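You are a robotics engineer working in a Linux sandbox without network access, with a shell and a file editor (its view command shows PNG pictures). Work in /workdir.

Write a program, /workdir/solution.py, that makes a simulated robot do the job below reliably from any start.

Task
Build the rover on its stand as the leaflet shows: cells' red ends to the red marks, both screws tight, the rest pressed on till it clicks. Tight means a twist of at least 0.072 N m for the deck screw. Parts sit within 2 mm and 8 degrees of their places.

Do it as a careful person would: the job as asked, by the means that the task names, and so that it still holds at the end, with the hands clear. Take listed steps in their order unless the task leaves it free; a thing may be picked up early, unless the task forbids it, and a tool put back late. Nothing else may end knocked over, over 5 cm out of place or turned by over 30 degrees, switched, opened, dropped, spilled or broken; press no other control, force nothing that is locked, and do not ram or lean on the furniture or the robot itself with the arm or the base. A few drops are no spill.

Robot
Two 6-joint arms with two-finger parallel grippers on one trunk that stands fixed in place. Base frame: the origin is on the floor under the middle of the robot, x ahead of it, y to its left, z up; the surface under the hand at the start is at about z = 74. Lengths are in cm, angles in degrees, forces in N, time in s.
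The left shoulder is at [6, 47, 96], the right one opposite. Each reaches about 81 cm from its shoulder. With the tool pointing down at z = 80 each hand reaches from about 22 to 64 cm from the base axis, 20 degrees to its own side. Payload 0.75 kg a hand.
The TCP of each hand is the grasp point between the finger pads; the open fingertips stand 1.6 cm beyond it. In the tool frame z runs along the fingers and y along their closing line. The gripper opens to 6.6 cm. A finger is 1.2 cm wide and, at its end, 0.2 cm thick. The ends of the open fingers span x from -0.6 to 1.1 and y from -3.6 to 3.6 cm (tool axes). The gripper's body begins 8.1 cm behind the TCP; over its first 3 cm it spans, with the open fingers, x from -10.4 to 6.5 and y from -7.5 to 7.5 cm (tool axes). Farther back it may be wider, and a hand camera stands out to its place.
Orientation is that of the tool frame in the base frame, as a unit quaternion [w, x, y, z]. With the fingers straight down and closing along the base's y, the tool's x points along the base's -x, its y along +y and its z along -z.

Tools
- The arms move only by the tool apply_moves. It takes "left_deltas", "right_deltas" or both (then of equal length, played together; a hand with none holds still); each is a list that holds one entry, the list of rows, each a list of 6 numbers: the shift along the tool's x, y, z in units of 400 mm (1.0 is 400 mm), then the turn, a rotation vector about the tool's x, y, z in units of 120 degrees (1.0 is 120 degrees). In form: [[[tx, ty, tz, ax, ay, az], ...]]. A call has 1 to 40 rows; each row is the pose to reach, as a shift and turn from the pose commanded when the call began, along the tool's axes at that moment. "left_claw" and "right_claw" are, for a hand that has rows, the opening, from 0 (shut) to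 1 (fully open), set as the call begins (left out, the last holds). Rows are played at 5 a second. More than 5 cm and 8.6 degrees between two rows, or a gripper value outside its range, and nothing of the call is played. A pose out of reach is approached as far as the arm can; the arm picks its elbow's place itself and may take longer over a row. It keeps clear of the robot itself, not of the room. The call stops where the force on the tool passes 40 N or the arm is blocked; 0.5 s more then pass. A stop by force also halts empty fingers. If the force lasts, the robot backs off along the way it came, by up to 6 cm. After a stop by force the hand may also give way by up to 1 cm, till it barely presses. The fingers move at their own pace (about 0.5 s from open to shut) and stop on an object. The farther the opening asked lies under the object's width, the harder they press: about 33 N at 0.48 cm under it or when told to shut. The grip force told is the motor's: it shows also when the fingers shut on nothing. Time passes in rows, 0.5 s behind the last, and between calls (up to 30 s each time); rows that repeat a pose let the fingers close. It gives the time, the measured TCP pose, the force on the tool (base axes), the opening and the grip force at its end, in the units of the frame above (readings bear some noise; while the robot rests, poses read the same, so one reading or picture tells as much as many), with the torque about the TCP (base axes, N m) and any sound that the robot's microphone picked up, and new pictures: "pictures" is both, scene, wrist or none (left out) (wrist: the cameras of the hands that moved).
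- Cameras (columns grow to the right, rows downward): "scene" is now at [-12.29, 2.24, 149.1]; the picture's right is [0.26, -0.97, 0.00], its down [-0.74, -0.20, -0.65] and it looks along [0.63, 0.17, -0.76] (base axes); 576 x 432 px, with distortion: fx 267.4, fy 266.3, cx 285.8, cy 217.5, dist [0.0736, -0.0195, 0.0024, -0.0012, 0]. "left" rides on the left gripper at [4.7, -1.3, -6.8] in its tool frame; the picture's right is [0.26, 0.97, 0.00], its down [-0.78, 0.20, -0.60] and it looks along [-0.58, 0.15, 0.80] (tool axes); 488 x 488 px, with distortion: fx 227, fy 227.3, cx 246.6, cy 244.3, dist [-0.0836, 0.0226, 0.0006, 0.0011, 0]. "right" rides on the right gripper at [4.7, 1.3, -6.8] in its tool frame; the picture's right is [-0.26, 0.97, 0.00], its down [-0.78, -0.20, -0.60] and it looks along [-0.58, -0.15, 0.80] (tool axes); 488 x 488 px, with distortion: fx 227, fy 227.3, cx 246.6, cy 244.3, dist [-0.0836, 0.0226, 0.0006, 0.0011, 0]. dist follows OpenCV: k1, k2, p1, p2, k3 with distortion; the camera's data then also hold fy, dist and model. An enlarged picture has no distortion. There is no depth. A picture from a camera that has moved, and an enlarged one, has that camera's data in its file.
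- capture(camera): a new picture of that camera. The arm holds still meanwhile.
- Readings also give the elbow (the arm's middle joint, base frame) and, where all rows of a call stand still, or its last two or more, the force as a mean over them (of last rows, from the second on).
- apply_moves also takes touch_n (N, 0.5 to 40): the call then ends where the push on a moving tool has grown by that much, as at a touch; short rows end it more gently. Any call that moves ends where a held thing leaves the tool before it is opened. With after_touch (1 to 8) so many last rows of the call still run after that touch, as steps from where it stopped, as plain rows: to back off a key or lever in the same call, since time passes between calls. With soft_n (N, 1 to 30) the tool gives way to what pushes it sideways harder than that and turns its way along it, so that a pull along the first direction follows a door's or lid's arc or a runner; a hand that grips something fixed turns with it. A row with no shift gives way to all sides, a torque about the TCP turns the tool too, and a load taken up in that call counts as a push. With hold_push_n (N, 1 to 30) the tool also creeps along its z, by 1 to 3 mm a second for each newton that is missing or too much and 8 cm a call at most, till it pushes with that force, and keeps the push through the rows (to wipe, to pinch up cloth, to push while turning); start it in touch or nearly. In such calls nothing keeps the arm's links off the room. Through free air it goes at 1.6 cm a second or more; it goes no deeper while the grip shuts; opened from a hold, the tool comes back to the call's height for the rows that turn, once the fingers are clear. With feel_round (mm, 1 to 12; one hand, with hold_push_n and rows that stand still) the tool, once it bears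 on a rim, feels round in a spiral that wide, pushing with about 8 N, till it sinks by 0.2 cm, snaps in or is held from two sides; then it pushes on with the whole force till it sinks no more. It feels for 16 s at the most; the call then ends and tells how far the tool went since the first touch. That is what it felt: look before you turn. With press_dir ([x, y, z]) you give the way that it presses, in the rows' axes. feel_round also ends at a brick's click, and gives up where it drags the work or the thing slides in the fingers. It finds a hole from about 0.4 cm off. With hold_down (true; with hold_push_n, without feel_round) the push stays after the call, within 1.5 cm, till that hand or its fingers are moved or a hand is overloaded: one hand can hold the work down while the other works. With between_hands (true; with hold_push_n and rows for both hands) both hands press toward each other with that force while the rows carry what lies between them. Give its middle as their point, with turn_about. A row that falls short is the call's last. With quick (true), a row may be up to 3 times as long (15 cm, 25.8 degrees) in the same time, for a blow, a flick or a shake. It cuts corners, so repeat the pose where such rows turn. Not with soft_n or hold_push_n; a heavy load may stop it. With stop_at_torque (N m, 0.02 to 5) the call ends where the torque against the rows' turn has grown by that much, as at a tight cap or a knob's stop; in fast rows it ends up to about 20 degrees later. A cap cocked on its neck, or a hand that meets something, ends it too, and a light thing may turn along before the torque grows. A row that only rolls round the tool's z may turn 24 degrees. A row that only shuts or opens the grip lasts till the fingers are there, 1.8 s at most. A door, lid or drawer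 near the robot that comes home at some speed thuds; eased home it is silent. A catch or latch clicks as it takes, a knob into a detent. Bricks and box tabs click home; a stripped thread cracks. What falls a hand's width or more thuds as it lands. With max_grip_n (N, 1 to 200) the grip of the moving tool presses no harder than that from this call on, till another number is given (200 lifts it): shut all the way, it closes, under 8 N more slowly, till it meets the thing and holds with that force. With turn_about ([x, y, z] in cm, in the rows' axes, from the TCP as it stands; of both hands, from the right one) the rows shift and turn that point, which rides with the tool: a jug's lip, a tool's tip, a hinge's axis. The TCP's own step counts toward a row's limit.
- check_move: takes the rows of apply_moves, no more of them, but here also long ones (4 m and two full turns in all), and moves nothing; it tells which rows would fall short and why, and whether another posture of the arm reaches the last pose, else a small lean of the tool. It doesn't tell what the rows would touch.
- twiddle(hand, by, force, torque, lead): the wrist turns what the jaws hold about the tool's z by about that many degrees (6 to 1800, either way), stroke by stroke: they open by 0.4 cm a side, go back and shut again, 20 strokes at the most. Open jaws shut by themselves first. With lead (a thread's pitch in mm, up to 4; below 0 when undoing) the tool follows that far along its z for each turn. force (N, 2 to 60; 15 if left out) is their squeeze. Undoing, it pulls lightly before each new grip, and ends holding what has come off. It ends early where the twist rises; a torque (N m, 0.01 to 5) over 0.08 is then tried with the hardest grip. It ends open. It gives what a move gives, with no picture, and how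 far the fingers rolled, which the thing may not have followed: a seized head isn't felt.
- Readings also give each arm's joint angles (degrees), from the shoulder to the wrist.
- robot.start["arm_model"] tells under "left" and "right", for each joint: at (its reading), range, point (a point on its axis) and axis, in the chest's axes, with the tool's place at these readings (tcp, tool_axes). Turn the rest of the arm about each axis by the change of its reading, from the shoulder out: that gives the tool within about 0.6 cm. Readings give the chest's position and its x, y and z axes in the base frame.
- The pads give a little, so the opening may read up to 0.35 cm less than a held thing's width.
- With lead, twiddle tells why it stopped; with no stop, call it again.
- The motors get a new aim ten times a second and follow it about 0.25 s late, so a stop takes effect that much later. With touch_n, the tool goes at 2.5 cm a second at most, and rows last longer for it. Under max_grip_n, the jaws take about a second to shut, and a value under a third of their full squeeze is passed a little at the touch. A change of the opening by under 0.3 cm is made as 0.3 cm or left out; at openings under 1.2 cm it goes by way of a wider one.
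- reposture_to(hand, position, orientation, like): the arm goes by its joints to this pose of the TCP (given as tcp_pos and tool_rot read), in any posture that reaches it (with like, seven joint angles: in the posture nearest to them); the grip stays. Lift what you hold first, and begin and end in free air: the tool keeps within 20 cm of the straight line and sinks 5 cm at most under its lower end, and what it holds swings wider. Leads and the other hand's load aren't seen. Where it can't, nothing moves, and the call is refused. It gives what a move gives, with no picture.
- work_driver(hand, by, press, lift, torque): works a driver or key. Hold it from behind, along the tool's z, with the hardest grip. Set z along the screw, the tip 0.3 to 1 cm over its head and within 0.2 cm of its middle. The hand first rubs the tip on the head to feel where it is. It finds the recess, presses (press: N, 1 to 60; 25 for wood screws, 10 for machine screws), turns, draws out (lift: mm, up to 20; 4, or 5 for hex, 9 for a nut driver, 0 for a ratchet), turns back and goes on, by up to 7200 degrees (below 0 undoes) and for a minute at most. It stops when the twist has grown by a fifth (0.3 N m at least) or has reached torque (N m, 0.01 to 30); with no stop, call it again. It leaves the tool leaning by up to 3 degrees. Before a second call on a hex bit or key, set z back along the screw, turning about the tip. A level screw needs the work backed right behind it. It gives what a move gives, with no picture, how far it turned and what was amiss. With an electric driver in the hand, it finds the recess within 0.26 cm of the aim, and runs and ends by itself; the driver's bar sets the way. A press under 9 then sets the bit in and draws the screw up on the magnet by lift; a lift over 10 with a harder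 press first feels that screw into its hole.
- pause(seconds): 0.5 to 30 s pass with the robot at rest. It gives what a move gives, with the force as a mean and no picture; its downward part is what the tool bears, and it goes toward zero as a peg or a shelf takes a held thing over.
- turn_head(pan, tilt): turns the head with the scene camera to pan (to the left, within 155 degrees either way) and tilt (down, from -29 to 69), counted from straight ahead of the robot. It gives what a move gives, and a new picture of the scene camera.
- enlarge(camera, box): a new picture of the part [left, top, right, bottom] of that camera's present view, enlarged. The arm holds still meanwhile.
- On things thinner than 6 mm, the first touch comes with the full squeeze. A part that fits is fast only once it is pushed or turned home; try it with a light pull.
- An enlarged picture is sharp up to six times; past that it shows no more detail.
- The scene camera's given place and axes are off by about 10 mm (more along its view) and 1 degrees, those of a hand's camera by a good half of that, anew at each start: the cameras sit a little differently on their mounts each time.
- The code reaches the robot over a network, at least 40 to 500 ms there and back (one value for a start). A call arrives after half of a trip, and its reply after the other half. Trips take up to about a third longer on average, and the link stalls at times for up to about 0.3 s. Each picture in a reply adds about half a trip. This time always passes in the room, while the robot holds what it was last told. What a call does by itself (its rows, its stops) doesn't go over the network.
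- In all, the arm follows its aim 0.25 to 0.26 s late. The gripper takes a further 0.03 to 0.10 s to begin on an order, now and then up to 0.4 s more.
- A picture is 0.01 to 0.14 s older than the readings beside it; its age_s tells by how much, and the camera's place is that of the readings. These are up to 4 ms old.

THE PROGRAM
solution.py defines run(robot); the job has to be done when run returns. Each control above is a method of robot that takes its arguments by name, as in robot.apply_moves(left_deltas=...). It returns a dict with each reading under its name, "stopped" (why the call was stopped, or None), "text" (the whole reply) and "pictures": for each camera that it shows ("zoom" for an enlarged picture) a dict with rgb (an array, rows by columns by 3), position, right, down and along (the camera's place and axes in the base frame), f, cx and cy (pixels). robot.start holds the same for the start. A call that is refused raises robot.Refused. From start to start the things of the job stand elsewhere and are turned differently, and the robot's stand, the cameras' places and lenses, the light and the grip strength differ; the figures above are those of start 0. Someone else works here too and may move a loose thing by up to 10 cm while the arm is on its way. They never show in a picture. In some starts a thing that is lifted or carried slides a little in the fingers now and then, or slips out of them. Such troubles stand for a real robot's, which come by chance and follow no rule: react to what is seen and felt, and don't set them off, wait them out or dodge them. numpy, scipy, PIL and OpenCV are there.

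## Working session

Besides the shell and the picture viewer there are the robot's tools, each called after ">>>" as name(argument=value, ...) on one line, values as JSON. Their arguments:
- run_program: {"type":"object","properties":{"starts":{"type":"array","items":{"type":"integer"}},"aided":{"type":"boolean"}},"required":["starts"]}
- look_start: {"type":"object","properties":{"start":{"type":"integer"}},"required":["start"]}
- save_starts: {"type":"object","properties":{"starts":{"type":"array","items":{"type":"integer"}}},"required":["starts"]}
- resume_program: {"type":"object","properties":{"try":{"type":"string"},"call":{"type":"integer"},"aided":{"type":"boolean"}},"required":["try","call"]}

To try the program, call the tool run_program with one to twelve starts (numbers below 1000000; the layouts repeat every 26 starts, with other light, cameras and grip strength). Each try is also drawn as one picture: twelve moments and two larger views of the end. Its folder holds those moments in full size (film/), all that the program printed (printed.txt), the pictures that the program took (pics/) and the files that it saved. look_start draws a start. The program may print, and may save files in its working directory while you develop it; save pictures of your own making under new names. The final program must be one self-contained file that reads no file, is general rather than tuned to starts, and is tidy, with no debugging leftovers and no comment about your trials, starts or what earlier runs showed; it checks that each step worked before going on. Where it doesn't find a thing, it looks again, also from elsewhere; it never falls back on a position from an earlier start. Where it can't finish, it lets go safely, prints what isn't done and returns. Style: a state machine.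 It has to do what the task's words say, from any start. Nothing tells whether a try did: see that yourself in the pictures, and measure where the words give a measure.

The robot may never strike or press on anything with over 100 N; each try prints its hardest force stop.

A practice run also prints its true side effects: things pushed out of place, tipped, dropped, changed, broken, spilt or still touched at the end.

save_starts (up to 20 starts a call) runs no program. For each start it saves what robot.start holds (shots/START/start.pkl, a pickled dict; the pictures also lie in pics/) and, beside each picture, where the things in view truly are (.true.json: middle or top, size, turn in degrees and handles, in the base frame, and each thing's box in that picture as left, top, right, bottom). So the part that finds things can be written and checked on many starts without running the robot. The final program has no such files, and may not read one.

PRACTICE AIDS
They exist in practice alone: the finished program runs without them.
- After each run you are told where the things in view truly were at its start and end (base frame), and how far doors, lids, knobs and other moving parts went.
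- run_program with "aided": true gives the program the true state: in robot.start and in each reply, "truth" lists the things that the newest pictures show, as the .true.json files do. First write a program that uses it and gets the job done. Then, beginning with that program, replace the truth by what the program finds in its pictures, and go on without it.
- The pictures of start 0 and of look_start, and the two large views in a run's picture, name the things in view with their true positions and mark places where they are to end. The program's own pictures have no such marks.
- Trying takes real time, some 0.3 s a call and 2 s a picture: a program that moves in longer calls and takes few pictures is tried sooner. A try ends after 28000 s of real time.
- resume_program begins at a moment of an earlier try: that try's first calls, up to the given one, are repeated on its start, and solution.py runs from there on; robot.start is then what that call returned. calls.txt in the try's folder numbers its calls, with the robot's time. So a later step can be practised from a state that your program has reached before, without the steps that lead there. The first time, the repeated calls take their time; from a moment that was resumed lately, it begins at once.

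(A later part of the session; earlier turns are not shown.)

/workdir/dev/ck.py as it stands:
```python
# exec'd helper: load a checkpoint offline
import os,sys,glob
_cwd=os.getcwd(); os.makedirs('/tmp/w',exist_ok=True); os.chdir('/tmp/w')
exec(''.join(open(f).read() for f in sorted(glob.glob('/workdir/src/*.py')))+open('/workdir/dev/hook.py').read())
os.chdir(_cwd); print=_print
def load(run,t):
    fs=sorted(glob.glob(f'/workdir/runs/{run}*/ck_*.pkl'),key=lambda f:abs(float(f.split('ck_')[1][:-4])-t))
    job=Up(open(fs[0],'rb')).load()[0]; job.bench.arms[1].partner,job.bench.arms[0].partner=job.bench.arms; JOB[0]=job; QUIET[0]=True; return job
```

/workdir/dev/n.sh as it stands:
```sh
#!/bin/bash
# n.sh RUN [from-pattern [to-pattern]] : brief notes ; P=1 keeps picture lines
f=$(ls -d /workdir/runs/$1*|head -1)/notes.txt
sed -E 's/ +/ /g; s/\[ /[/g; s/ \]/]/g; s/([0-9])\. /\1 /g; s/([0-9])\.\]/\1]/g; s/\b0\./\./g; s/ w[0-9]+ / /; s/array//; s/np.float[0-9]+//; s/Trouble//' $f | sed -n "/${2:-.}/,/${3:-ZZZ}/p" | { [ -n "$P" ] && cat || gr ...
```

```bash
cd /workdir && cat src/f_bench.py
```

```text
# ---------------------------------------------------------------- the bench

class Thing:
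    def __init__(self, kind, t, shape=None, margin=0.0):
        self.kind, self.pose, self.shape, self.margin = kind, t, shape or SHAPES[kind], margin
        self.inspected, self.perched, self.vetted, self.shifts = False, False, False, 0

    @property
    def centre(self):
        return apply(self.pose, self.shape.centre)

    @property
    def points(self):
        return apply(self.pose, self.shape.hull)


class Spheres:
    """A shape that is made of spheres, to keep clear of."""

    def __init__(self, centres, radii):
        self.centres, self.radii = centres, radii
        self.points = np.vstack([centres - radii[:, None], centres + radii[:, None]])

    def distance(self, points):
        return (cdist(points, self.centres) - self.radii).min(1)


def obstacles(arm, joints, opening=None):
    """An arm and its load at some joints, as things for the other arm to keep clear of."""
    centres, radii = arm.spheres(joints, opening, False)
    load = [Thing(arm.load.kind, arm.tips(joints) @ arm.held(), margin=0.5)] if arm.load else []
    return [Thing("arm", np.eye(4), Spheres(centres, radii + 0.7))] + load


def drawn(things):
    return [(thing.shape, thing.pose) for thing in things]


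def gaps(things, centres, radii=0.0, most=3.0):
    """How far spheres (..., 3) are from the nearest of the things."""
    flat, radii = centres.reshape(-1, 3), np.broadcast_to(radii, centres.shape[:-1]).ravel()
    out = np.full(len(flat), most)
    for thing in things:
        points = apply(thing.pose, thing.shape.points)
        near = np.arange(len(flat))
        for axis, low, high in zip(range(3), points.min(0), points.max(0)):
            near = near[abs(flat[near, axis] - (low + high) / 2) - thing.margin < (high - low) / 2 + radii[near] + out[near]]
        if len(near):
            distances = thing.shape.distance(apply(inv(thing.pose), flat[near]))
            out[near] = np.minimum(out[near], distances - radii[near] - thing.margin)
    return out.reshape(centres.shape[:-1])


def sweep(hand, start, goal):
    """The joints on a way between two postures: straight for the tool if the arm can do that."""
    joints = np.linspace(start, goal, int(abs(goal - start) @ [0.6, 0.6, 0.4, 0.25, 0.25, 0.15]) + 3)
    tools = forward(hand, joints)
    tools[:, :3, 3] = np.linspace(tools[0, :3, 3], tools[-1, :3, 3], len(tools))
    straight = inverse(hand, tools)
    least = min(0, joint_margin(start), joint_margin(goal)) - 0.01
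    return straight if joint_margin(straight).min() > least and abs(np.diff(straight, axis=0)).max() < 6 else joints


GRIP_DOUBTS, WATCH_DOUBTS, SLID_DOUBTS = np.array([(0.15, 0.04, 0.15, 1.5, 4, 1.5), (0.25, 0.1, 0.25, 2, 6, 2),
                                                   (0.6, 0.04, 0.6, 3, 18, 3)])
ASKEW = 1.5  # degrees


class Bench:
    """What is known about the things on the bench, and how the arms get round them."""

    def __init__(self, robot):
        self.robot, self.scene, self.eye = robot, Camera(robot, "scene"), None
        self.arms = [Arm(robot, hand) for hand in HANDS]
        self.arms[1].partner, self.arms[0].partner = self.arms
        self.fixtures = self.body()
        self.loose, self.fitted, self.built, self.outline, self.holder, self.driver = [], [], None, None, None, None
        self.random, self.calibrated, self.askew = np.random.default_rng(0), False, None

    @property
    def rover(self):
        return self.fitted[0].pose

    def body(self):
        """The robot's own trunk, where the arms' bases have turned out to be."""
        bases = [arm.base(arm.state) for arm in self.arms]
        return [Thing("platform", shift(*np.mean([base[:3, 3] for base in bases], 0)), margin=3.2)] + [
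            Thing("turret", base @ shift(*SHOULDER[hand]), margin=2.2) for base, hand in zip(bases, HANDS)]

    def hiding(self, arm):
        """What of the arms may hide things from a hand's camera."""
        return arm.hiding() + ([] if arm.partner.parked else arm.partner.hiding())

    def things(self, without=()):
        return [thing for thing in self.fixtures + self.fitted + self.loose if thing not in without]

    def inside(self, places):
        """How far places lie within the part of the table on which the job is laid out."""
        return -(places[..., :2] @ self.outline[:, :2].T + self.outline[:, 2]).max(-1)

    @staticmethod
    def allowed(places):
        return (places[:, 0] > 17) & (places[:, 0] < 80) & (abs(places[:, 1]) < 70)

    def overview(self):
        """One large view of the bench, put together from enlarged pictures of the scene camera."""
        focal, centre, image = 1200.0, np.array([1020.0, 620.0]), np.zeros((1000, 2040, 3), np.float32)

        def spread_out(picture, slopes):
            source = np.float32(slopes * picture["f"] + [picture["cx"] - 0.5, picture["cy"] - 0.5])
            return cv2.remap(picture["rgb"], source, None, cv2.INTER_CUBIC, borderMode=cv2.BORDER_REPLICATE)

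        whole = self.scene.enlarged((np.array([(0, 0), (2040, 1000)]) - centre) / focal)
        for left, top in itertools.product(range(0, 2040, 510), range(0, 1000, 334)):
            tile = image[top:top + 334, left:left + 510]
            slopes = (np.dstack(np.meshgrid(*map(np.arange, tile.shape[1::-1]))) + [left, top] - centre) / focal
            picture = self.scene.enlarged(np.array([slopes[y, x] - 0.02 * np.array([2 * x + 1, 2 * y + 1])
                                                    for x in (0, -1) for y in (0, -1)]))
            tile[:] = spread_out(picture, slopes)
            tile *= np.median((spread_out(whole, slopes[::4, ::4]).sum(2) + 1.0) / (tile[::4, ::4].sum(2) + 1))
        view = View(image, focal, centre, camera_pose(picture) if self.eye is None else self.eye)
        (left, top), (right, bottom) = view.pixels([(62, 30, TABLE_TOP), (32, -15, TABLE_TOP)]).astype(int)
        middle = image[top:bottom, left:right]
        self.scene.tint = table_tint(middle)
        view.image = image * np.float32(balanced(middle, self.scene.tint).mean((0, 1)) / middle.mean((0, 1)))
        return view

    def best_of(self, view, kind, guess_lists, reach, spread, least):
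        fits = [locate(view, SHAPES[kind], guesses, reach, spread, drawn(self.things())) for guesses in guess_lists]
        best = max(filter(None, fits), key=lambda fit: fit.score, default=None)
        if not best or best.score < least:
            raise Trouble(f"the {kind} is not in sight")
        return best.pose

    def find_station(self, view):
        """Finds the chassis, levels the view by it, and finds the things that stay where they are."""
        del self.fixtures[3:], self.fitted[:]
        height = TABLE_TOP + PLATE_HEIGHT
        places = seeds(view, "teal", 9, height, drawn(self.things()), self.allowed, 4)
        seen = self.best_of(view, "chassis", [
            [shift(*place + (view.eye[:3, 3] - place) * nearer) @ spin(0, 0, yaw) for yaw in range(-110, -69, 5)
             for nearer in (-0.03, 0, 0.03)] for place in places], 5, (3, 3, 3, 1, 1, 3), 0.6)
        place = view.ground(view.pixels(seen[None, :3, 3]), height)[0]
        rover = shift(*place) @ spin(0, 0, rotvec(seen)[2])
        self.eye = view.eye = rover @ inv(seen) @ view.eye
        self.add_to_rover(Thing("chassis", rover))
        self.fixtures.append(Thing("stand", rover))
        self.fixtures.append(Thing("leaflet", self.best_of(view, "leaflet", [
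            [rover @ shift(x, y, -PLATE_HEIGHT) @ spin(0, 0, yaw) for yaw in range(-28, 29, 4)]
            for x in (-9, 0, 9) for y in (19, 28)], 7, (3, 3, 0.3, 0.5, 0.5, 3), 0.1)))
        places = seeds(view, "red", 7, TABLE_TOP + 18, drawn(self.things()), lambda p: p[:, 0] < 80, 3)
        holder = self.best_of(view, "driver in holder", [yawed("holder", [np.eye(4)], place, 8) for place in places],
                              4, (3, 3, 0.3, 0.5, 0.5, 10), 0.5)
        self.holder, self.driver = Thing("holder", holder), Thing("driver", holder @ IN_HOLDER)
        self.fixtures += [self.holder, self.driver]

    def candidates(self, view, kind, count, rests, least, hiding=()):
        """Up to so many parts of a kind that a view shows and that are not known yet, the likeliest first."""
        small = kind == "screw"
        solid_things = [thing for thing in self.things() if thing.kind != "lump" or small]
        fits, found = [], []

        def allowed(places):
            return self.allowed(places) & (gaps(solid_things, places) > (0.9 if small else -9))

        for fit in search(view, kind, rests, drawn(self.things()) + list(hiding), allowed, count + 14):
            part = Thing(kind, laid(kind, fit.pose))
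            seen = view.pixels(apply(fit.pose, part.shape.centre[None]))
            part.pose[:3, 3] += view.ground(seen, part.centre[2])[0] - part.centre
            if fit.score > least and gaps(solid_things, part.points).min() > (0.5 if small else -0.5):
                fits.append((fit.score, part))
                found = []
                for score, other in sorted(fits, key=lambda pair: -pair[0]):
                    if all(norm(other.centre - rival.centre) > 1 for _, rival in found):
                        found.append((score, other))
                if not small and sum(score > 0.8 for score, _ in found) >= count:
                    break
        return [part for _, part in found[:count]]

    def perched_candidates(self, view, kind, hiding):
        """Parts of a kind that a view shows lying anyhow, on the table or on other things, the likeliest first."""
        shape, things, eye = SHAPES[kind], self.things(), view.eye[:3, 3]
        others, found, leaflet = drawn(things) + hiding, [], [thing for thing in things if thing.kind == "leaflet"]
        flat = np.array(yawed(kind, RESTS[kind], (0, 0), 5))[:, :3, :3]
        tipped = Rotation.from_rotvec(self.random.normal(0, 0.25, (400, 3))).as_matrix() @ self.random.choice(flat, 400)
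        turns = np.vstack([tipped, Rotation.random(300, self.random).as_matrix()])
        outlines = (shape.hull - shape.centre) @ np.swapaxes(turns, 1, 2)
        for place in seeds(view, LOOKS[kind][0], patch_size(shape), TABLE_TOP, others, self.allowed, 3, True):
            centres = place + np.arange(0, 14, 0.3)[:, None] * unit(eye - place)
            points = centres[:, None, None] + outlines[:, ::2]
            sunk = np.minimum(gaps(things, points, most=0.1), points[..., 2] - TABLE_TOP).min(2) < -0.15
            lowest = np.minimum(len(centres) - sunk[::-1].argmax(0), len(centres) - 1) * sunk.any(0)
            guesses = [pose(rot, centres[k] - rot @ shape.centre) for rot, k in zip(turns, lowest)]
            fit = locate(view, shape, guesses, 0.3 + 0.6 * shape.radius, (2, 2, 1, 15, 15, 15), others, 12)
            if (fit and fit.score > 0.5 and fit.share > 0.3 and gaps(leaflet, apply(fit.pose, shape.centre)) > 1.5
                    and not explained(view, shape, fit.pose, others)):
                found.append((fit.score, Thing(kind, fit.pose)))
                found[-1][1].perched = True
        return [part for _, part in sorted(found, key=lambda pair: -pair[0])]

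    def missing(self, kind):
        return KIT[kind] - sum(thing.kind == kind for thing in self.things() + [arm.load for arm in self.arms if arm.load])

    def survey(self, view):
        """Finds the loose parts afresh."""
        self.loose = []
        self.fixtures = [thing for thing in self.fixtures if thing.kind != "lump"]
        for rests, least in ((USUAL_RESTS, 0.6), (RESTS, 0.52)):
            for kind in KIT:
                if kind == "bumper" and rests is USUAL_RESTS:
                    self.fixtures += [Thing("lump", np.eye(4), shape, -0.2)
                                      for shape in lumps(view, drawn(self.things()), self.allowed)]
                if self.missing(kind) > 0:
                    self.loose += self.candidates(view, kind, self.missing(kind), rests[kind], least)
        if self.outline is None:
            self.outline = ConvexHull(np.vstack([thing.points[:, :2] for thing in self.things()[3:]])).equations

    def room(self, arm, joints, opening=None, without=()):
        """The least distance of an arm, at joints (..., 6), from the table, the things and the other arm."""
        other, (centres, radii) = arm.partner, arm.spheres(joints, opening)
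        things = self.things(without) + ([] if other.parked else obstacles(other, other.joints))
        return np.minimum(gaps(things, centres, radii), centres[..., 2] - radii - TABLE_TOP).min(-1)

    def route(self, arm, goal, opening=None):
        """Paths that lead an arm to a posture, clear of everything; a load is kept low and over the table."""
        ends = np.array([arm.joints, goal])
        end_room, end_places = self.room(arm, ends, opening), arm.tips(ends)[:, :3, 3]

        def spare(joints, wanted):
            away = np.linalg.norm(arm.tips(joints)[:, None, :3, 3] - end_places, axis=2)
            return self.room(arm, joints, opening) - np.minimum(wanted, (end_room - 0.15 + 0.15 * away).min(1))

        lifted = [arm.solve(shift(0, 0, up) @ tips) for tips in arm.tips(ends) for up in (2, 5, 10)]
        leaning = [q - (0, lean, 0, 0, 0, 0) for q in np.linspace(*ends, 5) for lean in (3, 7, 13, 21, 32)]
        stray = ends[0] + self.random.random((60, 6)) * (goal - ends[0]) + self.random.normal(
            (0, -12, 0, 0, 0, 0), (10, 12, 15, 25, 20, 25), (60, 6))
        ways = np.vstack([lifted, leaning, stray])
        ways = ways[joint_margin(ways) > 2]
        for wanted in (2.0, 1.0, 0.3):
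            nodes = np.vstack([ends, ways[spare(ways, wanted) > 0]])
            places = arm.tips(nodes)[:, :3, 3]
            costs = np.linalg.norm(places[:, None] - places, axis=2) + 0.1 * abs(nodes[:, None] - nodes).sum(2) + 2
            if arm.load:
                costs[:, 2:] += np.maximum(places[2:, 2] - end_places[:, 2].max(), 0) + 20 * (self.inside(places[2:]) < 0)
            queue, reached = [(0.0, 0.0, [0])], {}
            for _ in range(400):
                while queue and queue[0][2][-1] in reached:
                    heapq.heappop(queue)
                if not queue:
                    break
                _, spent, trail = heapq.heappop(queue)
                last = trail[-1]
                path = sweep(arm.hand, nodes[trail[-2]], nodes[last]) if last else None
                if last and spare(path, wanted).min() < 0:
                    continue
                reached[last] = path
                if last == 1:
                    return [reached[k] for k in trail[1:]]
                for k in set(range(len(nodes))) - set(reached):
                    heapq.heappush(queue, (spent + costs[last, k] + costs[k, 1], spent + costs[last, k], trail + [k]))
        raise Trouble(f"there is no free way for the {arm.hand} arm")

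    def go(self, arm, joints, opening=None):
        widest = arm.opening if opening is None else max(opening, arm.opening)
        paths = self.route(arm, joints, widest)
        arm.parked = False
        arm.follow(paths, opening=opening)

    def park(self, arm):
        """Takes an arm out of the way and out of the scene camera's sight."""
        rest = inverse(arm.hand, shift(32, SHOULDER[arm.hand][1] * 50 / 47, 112) @ spin(0, 180, 0))
        if not arm.parked:
            arm.follow(self.route(arm, rest) if self.fitted else [sweep(arm.hand, arm.joints, rest)])
        if not arm.in_step:
            arm.renew_aim()
        arm.parked = True

    def viewpoints(self, arm, point, distances, tilts=(0, 20, 40, 55)):
        """Free postures in which the fingers point at a place from some way off."""
        turns = [spin(0, 0, way) @ spin(0, 180 - tilt, 0) @ spin(0, 0, roll) for tilt in tilts
                 for way in range(0, 360 if tilt else 1, 30) for roll in range(0, 360, 30)]
        joints = arm.solve(np.array([shift(*point) @ t @ shift(0, 0, -d) for t in turns for d in distances]))
        joints = joints[(joint_margin(joints) > 8) & (joints[:, 2] > 30)]
        return joints[self.room(arm, joints) > 2.5]

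    def go_and_face(self, arm, point, distances, like=None):
        """Brings a hand's camera to bear on a point, in a posture like a given one."""
        joints = self.viewpoints(arm, point, distances)
        if not len(joints):
            raise Trouble(f"the {arm.hand} arm can't get a view")
        like = arm.joints if like is None else like
        self.go(arm, joints[(np.linalg.norm(joints - like, axis=1) + 100 * arm.tips(joints)[:, 2, 2]).argmin()])

    def see_fingers(self, arm):
        """Learns how a hand's camera sits from where it shows the fingertips."""
        (shape, tips), eye = arm.fingers()[0], arm.eye()

        def predict(state):
            return eye @ inv(arm.lens(state))

        view = arm.camera.look(eye, apply(tips, shape.points), 0.8)
        fit = locate(view, shape, [tips], 1.0, arm.spread(predict, shape.centre) + np.diag([0.01] * 3 + [0.1] * 3),
                     arm.fingers()[1:])
        if fit and fit.score > 0.6:
            arm.learn(predict, fit.pose, fit.information, shape.centre, (0.03, 0.5))

    def see(self, arm, shape, predict, points, hiding, least, view=None, vet=None):
        """Finds a shape whose pose depends on what is known of an arm, and learns from it. Gives the fit, or None."""
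        expected, size = predict(arm.state), 0.8 if shape is SHAPES["bit"] else shape.radius
        spread = 2 * arm.spread(predict, shape.centre) + np.diag([0.03] * 3 + [0.3] * 3)
        reach = min(2 * np.sqrt(np.trace(spread[:3, :3])), 5)
        view = view or arm.camera.look(arm.eye(), points, min(reach, 3))
        fit = None
        for count, tries in ((6, 3), (24, 8)):
            steps = [np.zeros(6), *self.random.multivariate_normal(np.zeros(6), spread, count)]
            found = locate(view, shape, [nudged(expected, apply(expected, shape.centre), step) for step in steps],
                           reach, spread, hiding, tries, True)
            fit = max(filter(None, (fit, found)), key=lambda some: some.score, default=None)
            if fit and fit.score > (0.68 if shape is self.built else 0.78):
                break
        if vet:
            vet(view, fit)
        if not fit or fit.score < least:
            return None
        sight = np.r_[apply(fit.pose, shape.centre) - view.eye[:3, 3], 0, 0, 0] * 0.025 / size
        noise = np.linalg.inv(fit.information + 1e-4 * np.eye(6)) + np.outer(sight, sight)
        arm.learn(predict, fit.pose, np.linalg.inv(noise), shape.centre, (0.012, 0.08 + 2.5 / size ** 2))
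        return fit

    def see_rover(self, arm, view=None):
        """Learns where an arm is from a view of the rover, unless that turns out to sit askew."""
        eye, rover, hiding = arm.eye(), self.rover, self.hiding(arm) + drawn(self.loose)

        def vet(view, fit):
            if not self.calibrated or (fit and fit.score > 0.56 and angle_between(fit.pose[:3, 2], EZ) < ASKEW):
                return
            for reach, yaws in ((0.8, [0]), (2.4, (0, -5, 5, -10, 10))):
                guesses = [rover @ spin(x, y, z) for z, x, y in itertools.product(yaws, (0, -3, 3), (0, -3, 3))]
                fit = locate(view, self.built, guesses, reach, (0.4 * reach,) * 2 + (0.4, 4, 4, 2 * reach), hiding, 6, True)
                if fit and fit.score > 0.6 and fit.share > 0.2:
                    if angle_between(fit.pose[:3, 2], EZ) > ASKEW:
                        self.askew = fit.pose
                        raise Trouble("the rover sits askew on its stand")
                    return arm.shaken(rover[:3, 3], 3 * reach)

        return self.see(arm, self.built, lambda state: eye @ inv(arm.eye(state)) @ rover, apply(rover, self.built.hull),
                        hiding, 0.56, view, vet)

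    def see_load(self, arm, doubts):
        """Learns how the load sits in the fingers."""
        eye, shape = arm.eye(), arm.load.shape
        arm.carry(arm.load, arm.held(), doubts)
        return self.see(arm, shape, lambda state: eye @ inv(arm.lens(state)) @ arm.held(state),
                        apply(arm.tips() @ arm.held(), shape.hull), arm.fingers() + drawn(self.things()),
                        0.6 if arm.load.kind == "screw" else 0.42)

    def see_bit(self, arm):
        """Learns where the tip of the driver is in the fingers."""
        eye, driver = arm.eye(), arm.tips() @ arm.held()
        return self.see(arm, SHAPES["bit"], lambda state: eye @ inv(arm.lens(state)) @ arm.held(state),
                        apply(driver, SHAPES["bit"].hull), arm.fingers() + [(SHAPES["handle"], driver)], 0.7)

    def watch_load(self, arm, view):
        """Learns where the load is, or the tip of the driver, from a view of the other hand's camera."""
        shape, least, hiding = arm.load.shape, 0.6, arm.fingers() + arm.partner.fingers() + drawn(self.things())
        if arm.load is self.driver:
            shape, least, hiding = SHAPES["bit"], 0.72, hiding + [(SHAPES["handle"], arm.tips() @ arm.held())]
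        return self.see(arm, shape, lambda state: arm.tips(None, state) @ arm.held(state), None, hiding, least, view)

    def see_part(self, arm, part, reach):
        """Finds a loose part anew within a reach of where it was; a wide reach allows for any turn. True if it is there."""
        eye, shape, kind = arm.eye(), part.shape, part.kind
        view = arm.camera.look(eye, part.points, reach + 0.4)
        guesses, toppled, slope = [part.pose], [], 10 if part.perched else 6 if kind in PROPPED else 1.5
        if reach > 1 and not part.perched and part in self.loose:
            for t in yawed(kind, RESTS[kind], part.centre, 10 if shape.radius > 4 else 15):
                (guesses if angle_between(t[2, :3], laid(kind, part.pose)[2, :3]) < 5 else toppled).append(t)
        others, spread = arm.hiding() + drawn(self.things([part])), (reach, reach, 0.3 + 0.4 * part.perched, slope, slope, 10)
        fit, rival = (some and locate(view, shape, some, reach, spread, others, 6) for some in (guesses, toppled))
        fit = rival if rival and (not fit or rival.score > fit.score + 0.05) else fit
        if not fit or fit.score < (0.55 if kind == "screw" else 0.48) or fit.share < 0.25 or (
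                part.perched and explained(view, shape, fit.pose, others)):
            return False
        seen, rest = inv(eye) @ fit.pose, laid(kind, fit.pose)
        part.perched &= path_lengths(np.array([rest, fit.pose]), 0.4, 8)[0] > 1
        if part.perched or kind in PROPPED:
            part.pose = untwisted(kind, fit.pose, part.pose)
        else:
            doubt = np.diag(np.square([30, 30, 1.0 if kind == "screw" else 0.08, 1.5, 1.5, 90]))
            doubt += np.linalg.inv(fit.information + 1e-4 * np.eye(6))
            arm.learn(lambda state: eye @ inv(arm.eye(state)) @ rest, fit.pose, np.linalg.inv(doubt), shape.centre)
            part.pose = laid(kind, arm.eye() @ seen)
            ray = apply(arm.eye() @ seen, shape.centre) - arm.eye()[:3, 3]
            part.pose[:3, 3] += arm.eye()[:3, 3] + ray * (part.centre[2] - arm.eye()[2, 3]) / ray[2] - part.centre
        part.inspected = True
        return True

    def add_to_rover(self, part):
        self.fitted.append(part)
        self.built = Shape([piece for thing in self.fitted if thing.kind != "screw"
                            for piece in moved(inv(self.rover) @ thing.pose, SOLIDS[thing.kind])])
```

```bash
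cd /workdir && cat src/e_arm.py
```

```text
# ---------------------------------------------------------------- cameras and arms

class Trouble(Exception):
    """A step did not work out."""


def camera_pose(picture):
    return pose(np.c_[picture["right"], picture["down"], picture["along"]], picture["position"])


class Camera:
    def __init__(self, robot, name):
        first = robot.start["pictures"][name]
        self.robot, self.name, self.tint = robot, name, table_tint(first["rgb"])
        self.size, self.focal = np.array(first["rgb"].shape[1::-1]), first["f"]
        self.centre, self.bulge = np.array([first["cx"], first["cy"]]), first.get("dist", (0, 0))

    def enlarged(self, slopes):
        """An enlarged picture that holds the rays (x, y, 1) with these slopes."""
        slopes = np.clip(slopes, -1.3, 1.3)
        r2 = (slopes ** 2).sum(1, keepdims=True)
        pixels = slopes * (1 + self.bulge[0] * r2 + self.bulge[1] * r2 ** 2) * self.focal + self.centre
        low, high = np.clip(pixels.min(0), 0, self.size), np.clip(pixels.max(0), 0, self.size)
        half = self.size / 2 * np.clip(((high - low) / self.size).max(), 1 / 6, 0.96)
        middle = np.clip((low + high) / 2, half, self.size - half)
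        window = [int(round(v)) for v in np.r_[middle - half, middle + half]]
        return self.robot.enlarge(camera=self.name, box=window)["pictures"]["zoom"]

    def look(self, eye, points, margin):
        """A view of points, with a margin (cm) round them."""
        seen = apply(inv(eye), points)
        depth = np.maximum(seen[:, 2:], 0.5)
        picture = self.enlarged(np.vstack([(seen[:, :2] + m) / depth for m in (-margin, margin)]))
        return View(balanced(picture["rgb"], self.tint), picture["f"], (picture["cx"] - 0.5, picture["cy"] - 0.5), eye)


FULL_OPENING = 6.6
TIPS = shift(0.3, 0, 1.7)  # the frame of the fingertips in that of the tool
STIFFNESS = np.radians([185.0, 200, 325, 63, 70, 20])  # N m a degree
HAND_MIDDLE = np.array([0, 0, -10.0])
FAST, SLOW, STIRRING = (4.0, 7.0), (0.5, 2.0), (0.07, 0.7)  # cm and degrees a row

# What is learnt about an arm from pictures: where its base stands, the zeros of its joints, how the camera sits,
# what is left over at the present place, and how the load sits in the fingers.
BASE, ZEROS, MOUNT, LOCAL, GRIP = (np.arange(6) + 6 * k for k in range(5))
DOUBTS = np.array([(1.3, 1.3, 0.3, 0.3, 0.3, 0.8), (0.7, 0.4, 0.4, 3.5, 1.5, 2.2), (0.35, 0.35, 0.6, 0.5, 0.6, 0.6),
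                   (0.025, 0.025, 0.025, 0.08, 0.08, 0.08), (0, 0, 0, 0, 0, 0)])

# How far the motors stop short of their aims: by a bias and a band of friction, both growing with the hand's lever.
BIAS, BIAS_RATE = np.array([(0, 0.13, -0.31, 0, 0, 0), (0, 3.17, 0, 4.6, 2.5, 0)])
BAND, BAND_RATE = np.array([(0.14, 0.33, 0.33, 0.14, 0.15, 0.16), (0, 1.58, 0, 0, 0, 0)])
SCATTER = np.array([0.15, 0.25, 0.3, 0.45, 0.4, 0.45])

# Spheres that cover the hand, in the frame of the fingertips. Those of the fingers, mostly mere points, move with them.
HAND_SPHERES = np.array([(x, y, -10.2, 1.35) for y in np.linspace(-6.8, 6.8, 7)
                         for x in (-2.9 + 0.03 * y * y, 1.5 - 0.013 * y * y)]
                        + [(-1.5, 0, -13.4, 3.3), (-5.6, 0, -13.9, 2.4), (-8.3, 0, -13.3, 2.6), (0, 0, -18, 3.6)]
                        + [(x, y, z, 1.3) for x, z in ((-10.4, -12.1), (-10.6, -13.2), (4.8, -9.7)) for y in (-1.3, 1.3)])
FINGER_SPHERES = np.array([(x, y, -back, 0) for back in (0, 0.4, 0.9, 1.5, 2.2, 3, 4)
                           for x in np.linspace(-0.5 - 0.365 * back, 0.5 + 0.195 * back, 3 if back < 2 else 4)
                           for y in (0.103 * back, 0.143 + 0.448 * back)]
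                          + [(x, y, -back, 1.1) for xs, y, back in (((-1.4, 1.0), 1.6, 5.2), ((-1.8, 1.5), 1.9, 6.6),
                                                                    ((-1.3, 1.1), 1.9, 8.3)) for x in xs])


def hand_spheres(tips, opening):
    """Centres (..., n, 3) and radii of the spheres of a hand at poses (..., 4, 4) of its fingertips."""
    local = np.vstack([HAND_SPHERES, FINGER_SPHERES, FINGER_SPHERES * [1, -1, 1, 1]])
    sides = np.repeat([0, 0.5, -0.5], [len(HAND_SPHERES), len(FINGER_SPHERES), len(FINGER_SPHERES)])
    centres = local[:, :3] + (np.asarray(opening)[..., None] * sides)[..., None] * EY
    return centres @ np.swapaxes(tips[..., :3, :3], -1, -2) + tips[..., None, :3, 3], local[:, 3]


class Arm:
    """One arm. Its joints are the motors' angles; its poses are those of the true fingertips on the bench."""

    def __init__(self, robot, hand):
        self.robot, self.hand, self.camera = robot, hand, Camera(robot, hand)
        self.state, self.doubt = np.zeros(DOUBTS.size), np.diag(DOUBTS.ravel() ** 2)
        self.bias, self.band, self.weight = BIAS.copy(), BAND.copy(), 0.0
        self.joints, self.load, self.seat, self.in_step, self.parked = None, None, np.eye(4), False, False
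        self.shut, self.heard, self.partner = False, "", None
        self.read(robot.start)
        self.aim = self.reading
        self.mount = inv(self.reading @ TIPS) @ camera_pose(robot.start["pictures"][hand])

    def read(self, reply):
        w, x, y, z = reply[self.hand + "_tool_rot"]
        self.reading = pose(Rotation.from_quat([x, y, z, w]).as_matrix(), reply[self.hand + "_tcp_pos"])
        self.opening, self.heard = reply[self.hand + "_gripper_width"], self.heard + str(reply.get("heard") or "")
        self.force = np.array(reply[self.hand + "_wrist_force"])
        rough = np.delete(reply[self.hand + "_joint angles"], 2).astype(float)
        weights = 1 / np.repeat([0.012, 0.06], 3)
        slopes = rates(functools.partial(forward, self.hand), rough, np.zeros(3)) * weights[:, None]
        left_over = step_to(forward(self.hand, rough), self.reading, np.zeros(3)) * weights
        joints = rough + np.linalg.solve(slopes.T @ slopes + np.eye(6) / 0.03 ** 2, slopes.T @ left_over)
        if self.joints is not None:
            self.forget(np.exp(-norm(joints - self.joints) / 60))
        self.joints = joints

    def forget(self, kept):
        """What was left over at one place holds less at another."""
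        fade = np.ones(len(self.state))
        fade[LOCAL] = kept
        self.state = self.state * fade
        self.doubt = self.doubt * np.outer(fade, fade) + np.diag(DOUBTS.ravel() ** 2 * (1 - fade ** 2))

    def shaken(self, point, far=1.0):
        """The work, to which the arm's base is reckoned, may have slid about a point; by how far, in mm."""
        arm = SHOULDER[self.hand] - point
        ways = np.array([(0.1, 0, 0, 0, 0, 0), (0, 0.1, 0, 0, 0, 0), np.r_[np.radians(np.cross(EZ, arm)), EZ] * 0.6])
        self.doubt[np.ix_(BASE, BASE)] += far ** 2 * ways.T @ ways

    def carry(self, load, seat=np.eye(4), doubts=np.zeros(6)):
        """Notes what the fingers hold, where, and how well that is known."""
        self.load, self.seat = load, seat
        self.state[GRIP] = self.doubt[GRIP] = self.doubt[:, GRIP] = 0
        self.doubt[GRIP, GRIP] = np.square(doubts)

    def base(self, state):
        return nudged(np.eye(4), SHOULDER[self.hand], state[BASE])

    def tips(self, joints=None, state=None):
        joints, state = self.joints if joints is None else joints, self.state if state is None else state
        return self.base(state) @ forward(self.hand, joints + state[ZEROS]) @ TIPS @ exp6(state[LOCAL])

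    def solve(self, tips):
        """The joints for poses of the fingertips; NaN out of reach."""
        return inverse(self.hand, inv(self.base(self.state)) @ tips @ inv(TIPS @ exp6(self.state[LOCAL]))) - self.state[ZEROS]

    def lens(self, state):
        return self.mount @ exp6(state[MOUNT])

    def eye(self, state=None):
        state = self.state if state is None else state
        return self.tips(None, state) @ self.lens(state)

    def held(self, state=None):
        """The pose of the load in the frame of the fingertips."""
        return nudged(self.seat, np.zeros(3), (self.state if state is None else state)[GRIP])

    def spread(self, predict, point):
        slopes = rates(predict, self.state, point)
        return slopes @ self.doubt @ slopes.T

    def learn(self, predict, seen, information, point, floor=(0.01, 0.1)):
        """Takes in that a pose, which depends on the state, was seen."""
        slopes = rates(predict, self.state, point)
        noise = np.linalg.inv(information + 1e-4 * np.eye(6)) + np.diag(np.repeat(floor, 3) ** 2)
        gain = np.linalg.solve(slopes @ self.doubt @ slopes.T + noise, slopes @ self.doubt).T
        self.state = self.state + gain @ step_to(predict(self.state), seen, point)
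        self.doubt = self.doubt - gain @ slopes @ self.doubt

    def touches(self, predict, point, way, short):
        """Takes in that a point of a pose has met something, though it seemed to be short of it along a way."""
        seen = predict(self.state)
        information = np.zeros((6, 6))
        information[:3, :3] = np.outer(way, way) / 0.04 ** 2
        self.learn(predict, shift(*way * short) @ seen, information, point)

    def fingers(self):
        """The fingers as (shape, pose) pairs."""
        return [(Shape(solids), self.tips()) for solids in finger_solids(self.opening)]

    def hiding(self):
        """The fingers and their load as (shape, pose) pairs."""
        return self.fingers() + ([(self.load.shape, self.tips() @ self.held())] if self.load else [])

    def spheres(self, joints, opening=None, loaded=True):
        """Centres (..., n, 3) and radii of spheres that cover the arm and its load."""
        tips, (elbow, wrist) = self.tips(joints), links(self.hand, joints)[:2]
        centres, radii = hand_spheres(tips, self.opening if opening is None else opening)
        limbs = [wrist + (elbow - wrist) * share for share in np.linspace(0, 1, 7)]
        limbs += [elbow + (SHOULDER[self.hand] - elbow) * share for share in (0.17, 0.34)]
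        load = apply(self.held(), self.load.shape.hull) if self.load and loaded else np.zeros((0, 3))
        load = load @ np.swapaxes(tips[..., :3, :3], -1, -2) + tips[..., None, :3, 3]
        return (np.concatenate([centres, np.stack(limbs, -2), load], -2),
                np.r_[radii, np.full(len(limbs), 4.0), np.zeros(load.shape[-2])])

    def yielding(self, joints, force, point=np.zeros(3)):
        """How far the aims have to lie beyond the joints to give a force at a point of the fingertips' frame."""
        return joint_torques(self.hand, joints, apply(TIPS, point), force) / STIFFNESS

    def aims(self, joints, ways):
        """The aims that bring the motors to these joints as they turn these ways."""
        lever = joint_torques(self.hand, joints, HAND_MIDDLE, EZ)
        return (joints + self.bias + BIAS_RATE * lever + (self.band + BAND_RATE * abs(lever)) * ways
                + self.yielding(joints, self.weight * EZ))

    def note_lags(self, aim, ways, travel):
        """Learns from where the motors came to rest after a move through free air."""
        miss = aim - self.aims(self.joints, ways)
        if abs(miss).max() > 4:
            self.in_step = False
            raise Trouble(f"the {self.hand} arm did not get where it was sent")
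        usual = np.clip(miss, -SCATTER, SCATTER)
        self.bias += (0.8 * (miss - usual) + (0.15 if travel > 5 else 0.3) * usual) * abs(ways)
        self.band = np.clip(self.band + 0.05 * usual * ways, 0.6 * BAND, 1.5 * BAND)

    def play(self, aims, opening=None, **options):
        """Sends tool poses as rows."""
        steps = np.concatenate([self.aim[None], aims])
        parts = np.ceil(path_lengths(steps, 4.9, 8.4) + 1e-6).astype(int)
        aims = np.concatenate([between(a, b, n + 1)[1:] for a, b, n in zip(steps, steps[1:], parts)])
        if opening is not None:
            self.shut = opening == 0
            options[self.hand + "_claw"] = float(np.clip(opening / FULL_OPENING, 0, 1))
        for some in np.array_split(aims, -(-len(aims) // 40)):
            rows = [(log6(inv(self.aim) @ t) / np.repeat([40, 120], 3)).tolist() for t in some]
            reply = self.robot.apply_moves(**{self.hand + "_deltas": [rows]}, **options)
            self.read(reply)
            self.partner.read(reply)
            self.aim = some[-1]
            if reply["stopped"]:
                for arm in (self, self.partner):
                    arm.aim, arm.in_step = arm.idle_aim(), False
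                raise Trouble(f"the {self.hand} arm was stopped: {reply['stopped']}")

    def paced(self, path, pace):
        """Joints for the rows along a path, with a gentle start and end."""
        lengths = np.maximum(path_lengths(forward(self.hand, path), *pace), abs(np.diff(path, axis=0)).max(1) / 10)
        along = np.r_[0, np.cumsum(lengths + 1e-9)]
        marks = along[-1] - np.array([0.5, 0.15, 0])
        if marks[0] > 0.6:
            marks = np.r_[np.linspace(0.4, marks[0], int(np.ceil(marks[0] - 0.4)) + 1)[:-1], marks]
        return np.transpose([np.interp(marks[marks > 0], along, column) for column in path.T])

    def follow(self, paths, pace=FAST, opening=None, free=True, yields=0):
        """Moves along paths of joints, making up for the motors' friction."""
        before = self.joints
        rows = np.vstack([self.paced(path, pace) for path in paths])
        ways = np.tanh(np.diff(np.vstack([before, rows]), axis=0) / 0.004)
        aims = self.aims(np.vstack([before, rows, rows[[-1, -1]]]), np.vstack([0.7 * ways[0], ways, ways[[-1, -1]]]))
        self.play(forward(self.hand, aims + yields), opening)
        if free:
            steady = ways[-1] * (ways[-3:] * ways[-1] > 0.8).all(0)
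            self.note_lags(aims[-1], steady, norm(self.joints - before))

    def line(self, goal, start=None):
        """The joints on the straight way of the fingertips to a pose."""
        start = self.tips() if start is None else start
        path = self.solve(between(start, goal, int(path_lengths(np.array([start, goal]), 0.5, 2)[0]) + 3))
        if joint_margin(path).min() < -2:
            raise Trouble(f"the {self.hand} arm can't reach")
        return path

    def slide(self, goal, pace=SLOW, **options):
        self.follow([self.line(goal)], pace, **options)

    def settle(self, goal, within=(0.06, 0.5)):
        """Brings the fingertips to a pose close by, until the motors read it."""
        for _ in range(4):
            if path_lengths(np.array([self.tips(), goal]), *within)[0] < 1:
                return
            self.slide(goal)
        if norm((self.tips() - goal)[:3, 3]) > 0.6:
            self.in_step = False
            raise Trouble(f"something blocks the {self.hand} arm")

    def push(self, goal, first, last, point, rows=4):
        """With the fingertips held up near a pose, changes the force that a point of their frame gives."""
        joints = self.solve(goal)
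        yields = self.yielding(joints, np.linspace(first, last, rows + 1)[[*range(1, rows + 1), -1]], point)
        self.play(forward(self.hand, self.aims(joints, np.tanh(yields / 0.2)) + yields))

    def stir(self, middle, point, across, twist, force):
        """Moves a point of the fingertips' frame once round an ellipse and twists to and fro, while it gives a force."""
        angles = np.linspace(0, 2 * np.pi, 17)
        steps = np.c_[np.c_[np.cos(angles), np.sin(angles)] @ across, np.outer(np.sin(2 * angles), twist)]
        path = self.solve(np.array([nudged(middle, apply(middle, point), step) for step in steps]))
        self.follow([np.vstack([self.joints, path])], STIRRING, free=False, yields=self.yielding(self.joints, force, point))

    def idle_aim(self):
        return forward(self.hand, self.aims(self.joints, np.zeros(6)))

    def relax(self):
        """Takes back any push."""
        self.play(np.array([self.idle_aim()] * 2))

    def set_opening(self, opening, **options):
        self.play(np.array([self.aim] * 4), opening, **options)

    def grip(self):
        """Shuts the fingers softly, so that nothing is flicked away, and then firmly."""
        for force in (6, 200):
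            self.set_opening(0, max_grip_n=force)

    def renew_aim(self):
        """Gives the arm an aim that is known outright: to stay where it is."""
        self.bias = BIAS.copy()
        aim = self.idle_aim()
        x, y, z, w = Rotation.from_matrix(aim[:3, :3]).as_quat().tolist()
        self.read(self.robot.reposture_to(hand=self.hand, position=aim[:3, 3].tolist(), orientation=[w, x, y, z],
                                          like=np.insert(self.joints, 2, 0).tolist()))
        self.aim, self.in_step = aim, True
```

```bash
cd /workdir && cat dev/b.sh dev/t44.py dev/tq.sh dev/mk.sh; ls; ls tries 2>/dev/null | tail -8
```

```text
#!/bin/bash
# b.sh RUN [from [to]] : very brief notes
/workdir/dev/n.sh "$@" | sed -E 's/ R (aim|[0-9.]+)( \[[^]]*\])?: m / /g; s/ #[0-9]+//g' | cut -c1-${W:-600}
exec(open('/workdir/dev/ck.py').read())
j=load('047_start4',1696); b=j.bench; arm=j.arm; head=apply(j.slack_screws[0].pose,.41*EZ)
goal,cost=driving_pose(b,arm,inv(arm.held()),head); print(cost,arm.joints)
q=arm.solve(shift(0,0,1.3)@goal@inv(arm.held())); print(q)
paths=b.route(arm,q,arm.opening); rows=np.vstack([arm.paced(p,FAST) for p in paths]); print([len(p) for p in paths])
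for k,r in enumerate(rows): print(k+1,r.round(),apply(inv(b.rover),(arm.tips(r)@arm.held())[:3,3]),b.room(arm,r).round(2), round(angle_between((arm.tips(r)@arm.held())[:3,2],EZ)))
#!/bin/bash
# tq.sh RUN a b : hand | aim-joints | joints, force
sed -n "$2,$3p" /workdir/runs/$1*/torque.txt | awk -v n=$2 '{printf "%d h%s |", n++, $1; for(i=2;i<=7;i++) printf " %.1f", $i-$(i+6); printf " |"; for(i=8;i<=13;i++) printf " %.1f",$i; printf " | %.0f %.0f %.0f\n",$14,$15,$16}'
#!/bin/bash
# mk.sh [dev files...] -> solution.py
cd /workdir; cat src/*.py $(for f in "$@"; do echo dev/$f.py; done) > solution.py; python3 -c "import ast;ast.parse(open('solution.py').read())" && wc -l solution.py
dev
mont.py
pics
runs
shots
solution.py
src
start0
v
```

```bash
cd /workdir && cat dev/hook.py; cat dev/ck.py; cat dev/e20.py
```

```text
# ---- development only
import pickle,time,os,traceback,re
np.set_printoptions(suppress=True,precision=2,linewidth=200)
os.makedirs('o',exist_ok=True); NOTE=open('notes.txt','w'); T0=time.time(); NPIC=[0]; NOW=[0.]; CALLS=[0]
def note(*a): print(*a,file=NOTE,flush=True)
def show(v,g=.8): return np.ascontiguousarray((np.clip(v.image/1.15,0,1)**g*255).astype(np.uint8)[...,::-1])
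def keep(v): return dict(image=v.image.astype(np.float16),focal=v.focal,centre=v.centre,eye=v.eye.copy())
def name_of(shape): return next((k for k,s in SHAPES.items() if s is shape),'fingers' if len(shape.planes)==2 else 'built')
_locate=locate; QUIET=[True]
def locate(view,shape,guesses,reach,spread,others=(),tries=3,sampled=False):
    t0=time.time(); f=_locate(view,shape,guesses,reach,spread,others,tries,sampled)
    if view.size.max()<1000 and not QUIET[0]:
        NPIC[0]+=1; n=NPIC[0]; im=show(view); t=f.pose if f else guesses[0]
        view.cover(others); s=Sketch(view,shape,t,500)
        for u in s.at: cv2.circle(im,tuple(np.round(u*8).astype(int)),5,(255,0,255),-1,cv2.LINE_AA,3)
        txt=f'{n} {name_of(shape)} {f.score if f else -1:.2f}'; cv2.putText(im,txt,(3,20),0,.7,(255,0,0),2); cv2.imwrite(f'o/{n:04d}.jpg',im)
        note('   #'+txt,f'sh{f.share if f else 0:.2f}',step_to(guesses[0],t,shape.centre),f'n{len(guesses)} r{reach:.1f} {time.time()-t0:.1f}s')
        pickle.dump(dict(jpg=cv2.imencode('.jpg',(np.clip(view.image/1.5,0,1)*255).astype(np.uint8),[1,97])[1],focal=view.focal,centre=view.centre,eye=view.eye,shape=name_of(shape),
            guesses=np.array(guesses),reach=reach,spread=spread,pose=t,others=[(name_of(s),p) for s,p in others],opening=[a.opening for a in JOB[0].bench.arms],done=len(JOB[0].bench.fitted),rover=JOB[0].bench.rover),open(f'o/{n:04d}.pkl','wb'))
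    return f
_read=Arm.read; LAST={}
def read(self,reply): NOW[0]=reply['time_s']; LAST.clear(); LAST.update(reply); _read(self,reply)
Arm.read=read
JOB=[None]
def traced(name):
    f=getattr(Job,name)
    @functools.wraps(f)
    def g(self,*a):
        if name=='choose': checkpoint(self)
        JOB[0]=self; QUIET[0]=name=='survey'; p=self.plan
        note(f'{name} t{NOW[0]:.0f} w{time.time()-T0:.0f}',self.todo[0].kind if self.todo else '',*([p.arm.hand,f'cost {p.cost:.1f} direct {p.direct} {p.part.kind} tilt {angle_between((p.part.pose@p.pick)[:3,2],-EZ):.0f}>{angle_between((p.goal@p.grasp)[:3,2],-EZ):.0f} w{p.width} at',p.part.centre.round()] if name=='pick' else []))
        try: return f(self,*a)
        except Exception as e:
            note('  !!',repr(e))
            if not isinstance(e,Trouble): traceback.print_exc()
            raise
    setattr(Job,name,g)
for _n in 'survey calibrate choose hunt pick carry set_down insert watch mend check poke take_driver drive return_driver recover reseat finish'.split():
    if hasattr(Job,_n): traced(_n)
def report(job,force,goal=None):
    b,p=job.bench,job.plan; a=job.arm; R=b.rover; goal=p.goal if goal is None else goal; sh=SHAPES['bit' if a.load is b.driver else p.part.kind]; F=np.array(LAST[a.hand+'_wrist_force']); text=a.heard
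    loc=lambda t,g:np.r_[R[:3,:3].T@step_to(g,t,sh.centre)[:3],R[:3,:3].T@step_to(g,t,sh.centre)[3:]]; I=lambda v:v.round().astype(int)
    if not a.load: note(f' P {force}',I(100*R[:3,:3].T@(a.tips()-job.poking)[:3,3]),'F',I(F),text); return
    t=a.tips()@a.held(); m=loc(t,goal); note(f' R {force}: m',I(m[:3]*100),f'{norm(m[3:]):.1f}','F',I(F),text,f'#{NPIC[0]}')
SEEN=[0,'feel',26]
_play=Arm.play; TQ=open('torque.txt','w')
def play(self,aims,opening=None,**o):
    t=_play(self,aims,opening,**o); h=self.hand
    print(HANDS.index(h),*np.r_[inverse(h,self.aim),self.joints,LAST[h+'_wrist_force'],LAST[h+'_torque']].round(3),file=TQ,flush=True); return t
Arm.play=play

import sys,types,glob,io
def brief(t): return ' | '.join(l for l in t.split('\n') if l and not re.match('(left|right)_|chest|head |time_s|(left|right) joints allow|stops so far',l))
class Proxy:
    def __init__(s,r): s.r=r; s.start=r.start; s.Refused=r.Refused
    def __getattr__(s,n):
        f=getattr(s.r,n)
        def g(**k):
            CALLS[0]+=1; r=f(**k)
            if 'time_s' in r: NOW[0]=r['time_s']
            t=brief(r.get('text',''))
            if t and n!='enlarge': note('   >',CALLS[0],n,t[:400])
            return r
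        return g
ROBOT=[None]
class Pk(pickle.Pickler):
    def persistent_id(s,o):
        if isinstance(o,Proxy): return ('robot',0)
        if isinstance(o,type) and globals().get(o.__name__) is o and o.__module__==__name__: return ('class',o.__name__)
        if isinstance(o,Shape): return next((('shape',k) for k,v in SHAPES.items() if v is o),None)
        if isinstance(o,Seat): return ('seat',SEATS.index(o))
        if isinstance(o,Plan): return ('none',0)
class Up(pickle.Unpickler):
    def persistent_load(s,p): return {'robot':lambda k:ROBOT[0],'class':lambda k:globals()[k],'shape':lambda k:SHAPES[k],'seat':lambda k:SEATS[k],'none':lambda k:None}[p[0]](p[1])
def checkpoint(job):
    with open(f'ck_{NOW[0]:.1f}.pkl','wb') as f: Pk(f).dump((job,CALLS[0],NOW[0],[a.reading for a in job.bench.arms]))
    note('CK call',CALLS[0])
def start_number():
    m=re.search(r'start(\d+)',os.getcwd()); return int(m.group(1)) if m else -1
def get_job(robot):
    "a fresh job, or the one saved at the moment that is resumed"
    ROBOT[0]=Proxy(robot)
    if robot.start['time_s']<1: return Job(ROBOT[0]),False
    fs=sorted(glob.glob(f'/workdir/runs/*_start{start_number()}*/ck_*.pkl'),key=lambda f:abs(float(f.split('ck_')[1][:-4])-robot.start['time_s']))
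    job,CALLS[0],NOW[0],_=Up(open(fs[0],'rb')).load(); note('resumed',fs[0],robot.start['time_s'],[a.reading[:3,3]-robot.start.get(a.hand+'_tcp_pos',0) for a in job.bench.arms])
    for k,v in Job(Fresh(job)).__dict__.items(): job.__dict__.setdefault(k,v)
    for t in job.bench.things(): t.__dict__.setdefault('vetted',False); t.__dict__.setdefault('shifts',0)
    job.bench.arms[1].partner,job.bench.arms[0].partner=job.bench.arms; job.bench.fixtures[:3]=job.bench.body()
    for a in job.bench.arms: a.heard=''; a.force=np.zeros(3)
    if job.bench.driver.pose[2,3]>76 and job.bench.driver in job.bench.fixtures: job.bench.driver.pose=job.bench.holder.pose@IN_HOLDER
    job.bench.calibrated=True; job.bench.__dict__.setdefault("askew",None)
    if job.bench.fixtures[0].margin<3: job.bench.fixtures[:3]=job.bench.body()
    JOB[0]=job; return job,True
class Fresh:
    def __init__(s,job): s.start=pickle.load(open('/workdir/shots/0/start.pkl','rb'))
def run(robot):
    job,resumed=get_job(robot); job.run(job.choose if resumed else None)
_print=print
def print(*a,**k):
    if k: return _print(*a,**k)
    if str(a[0]).startswith('Not done') and 'not fitted' in str(a[1]): return
    _print(str(a[0])[:70],*a[1:])
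def snap(job,name,pts,margin=1.5,arm=None):
    a=arm or job.arm; v=a.camera.look(a.eye(),np.array(pts),margin); cv2.imwrite(name+'.jpg',show(v)); pickle.dump(keep(v),open(name+'.pkl','wb')); return v
# exec'd helper: load a checkpoint offline
import os,sys,glob
_cwd=os.getcwd(); os.makedirs('/tmp/w',exist_ok=True); os.chdir('/tmp/w')
exec(''.join(open(f).read() for f in sorted(glob.glob('/workdir/src/*.py')))+open('/workdir/dev/hook.py').read())
os.chdir(_cwd); print=_print
def load(run,t):
    fs=sorted(glob.glob(f'/workdir/runs/{run}*/ck_*.pkl'),key=lambda f:abs(float(f.split('ck_')[1][:-4])-t))
    job=Up(open(fs[0],'rb')).load()[0]; job.bench.arms[1].partner,job.bench.arms[0].partner=job.bench.arms; JOB[0]=job; QUIET[0]=True; return job
_adv=Job.advance
def advance(self):
    _adv(self); N[0]-=1
    return self.choose if N[0]>0 else None
Job.advance=advance; N=[1]
```

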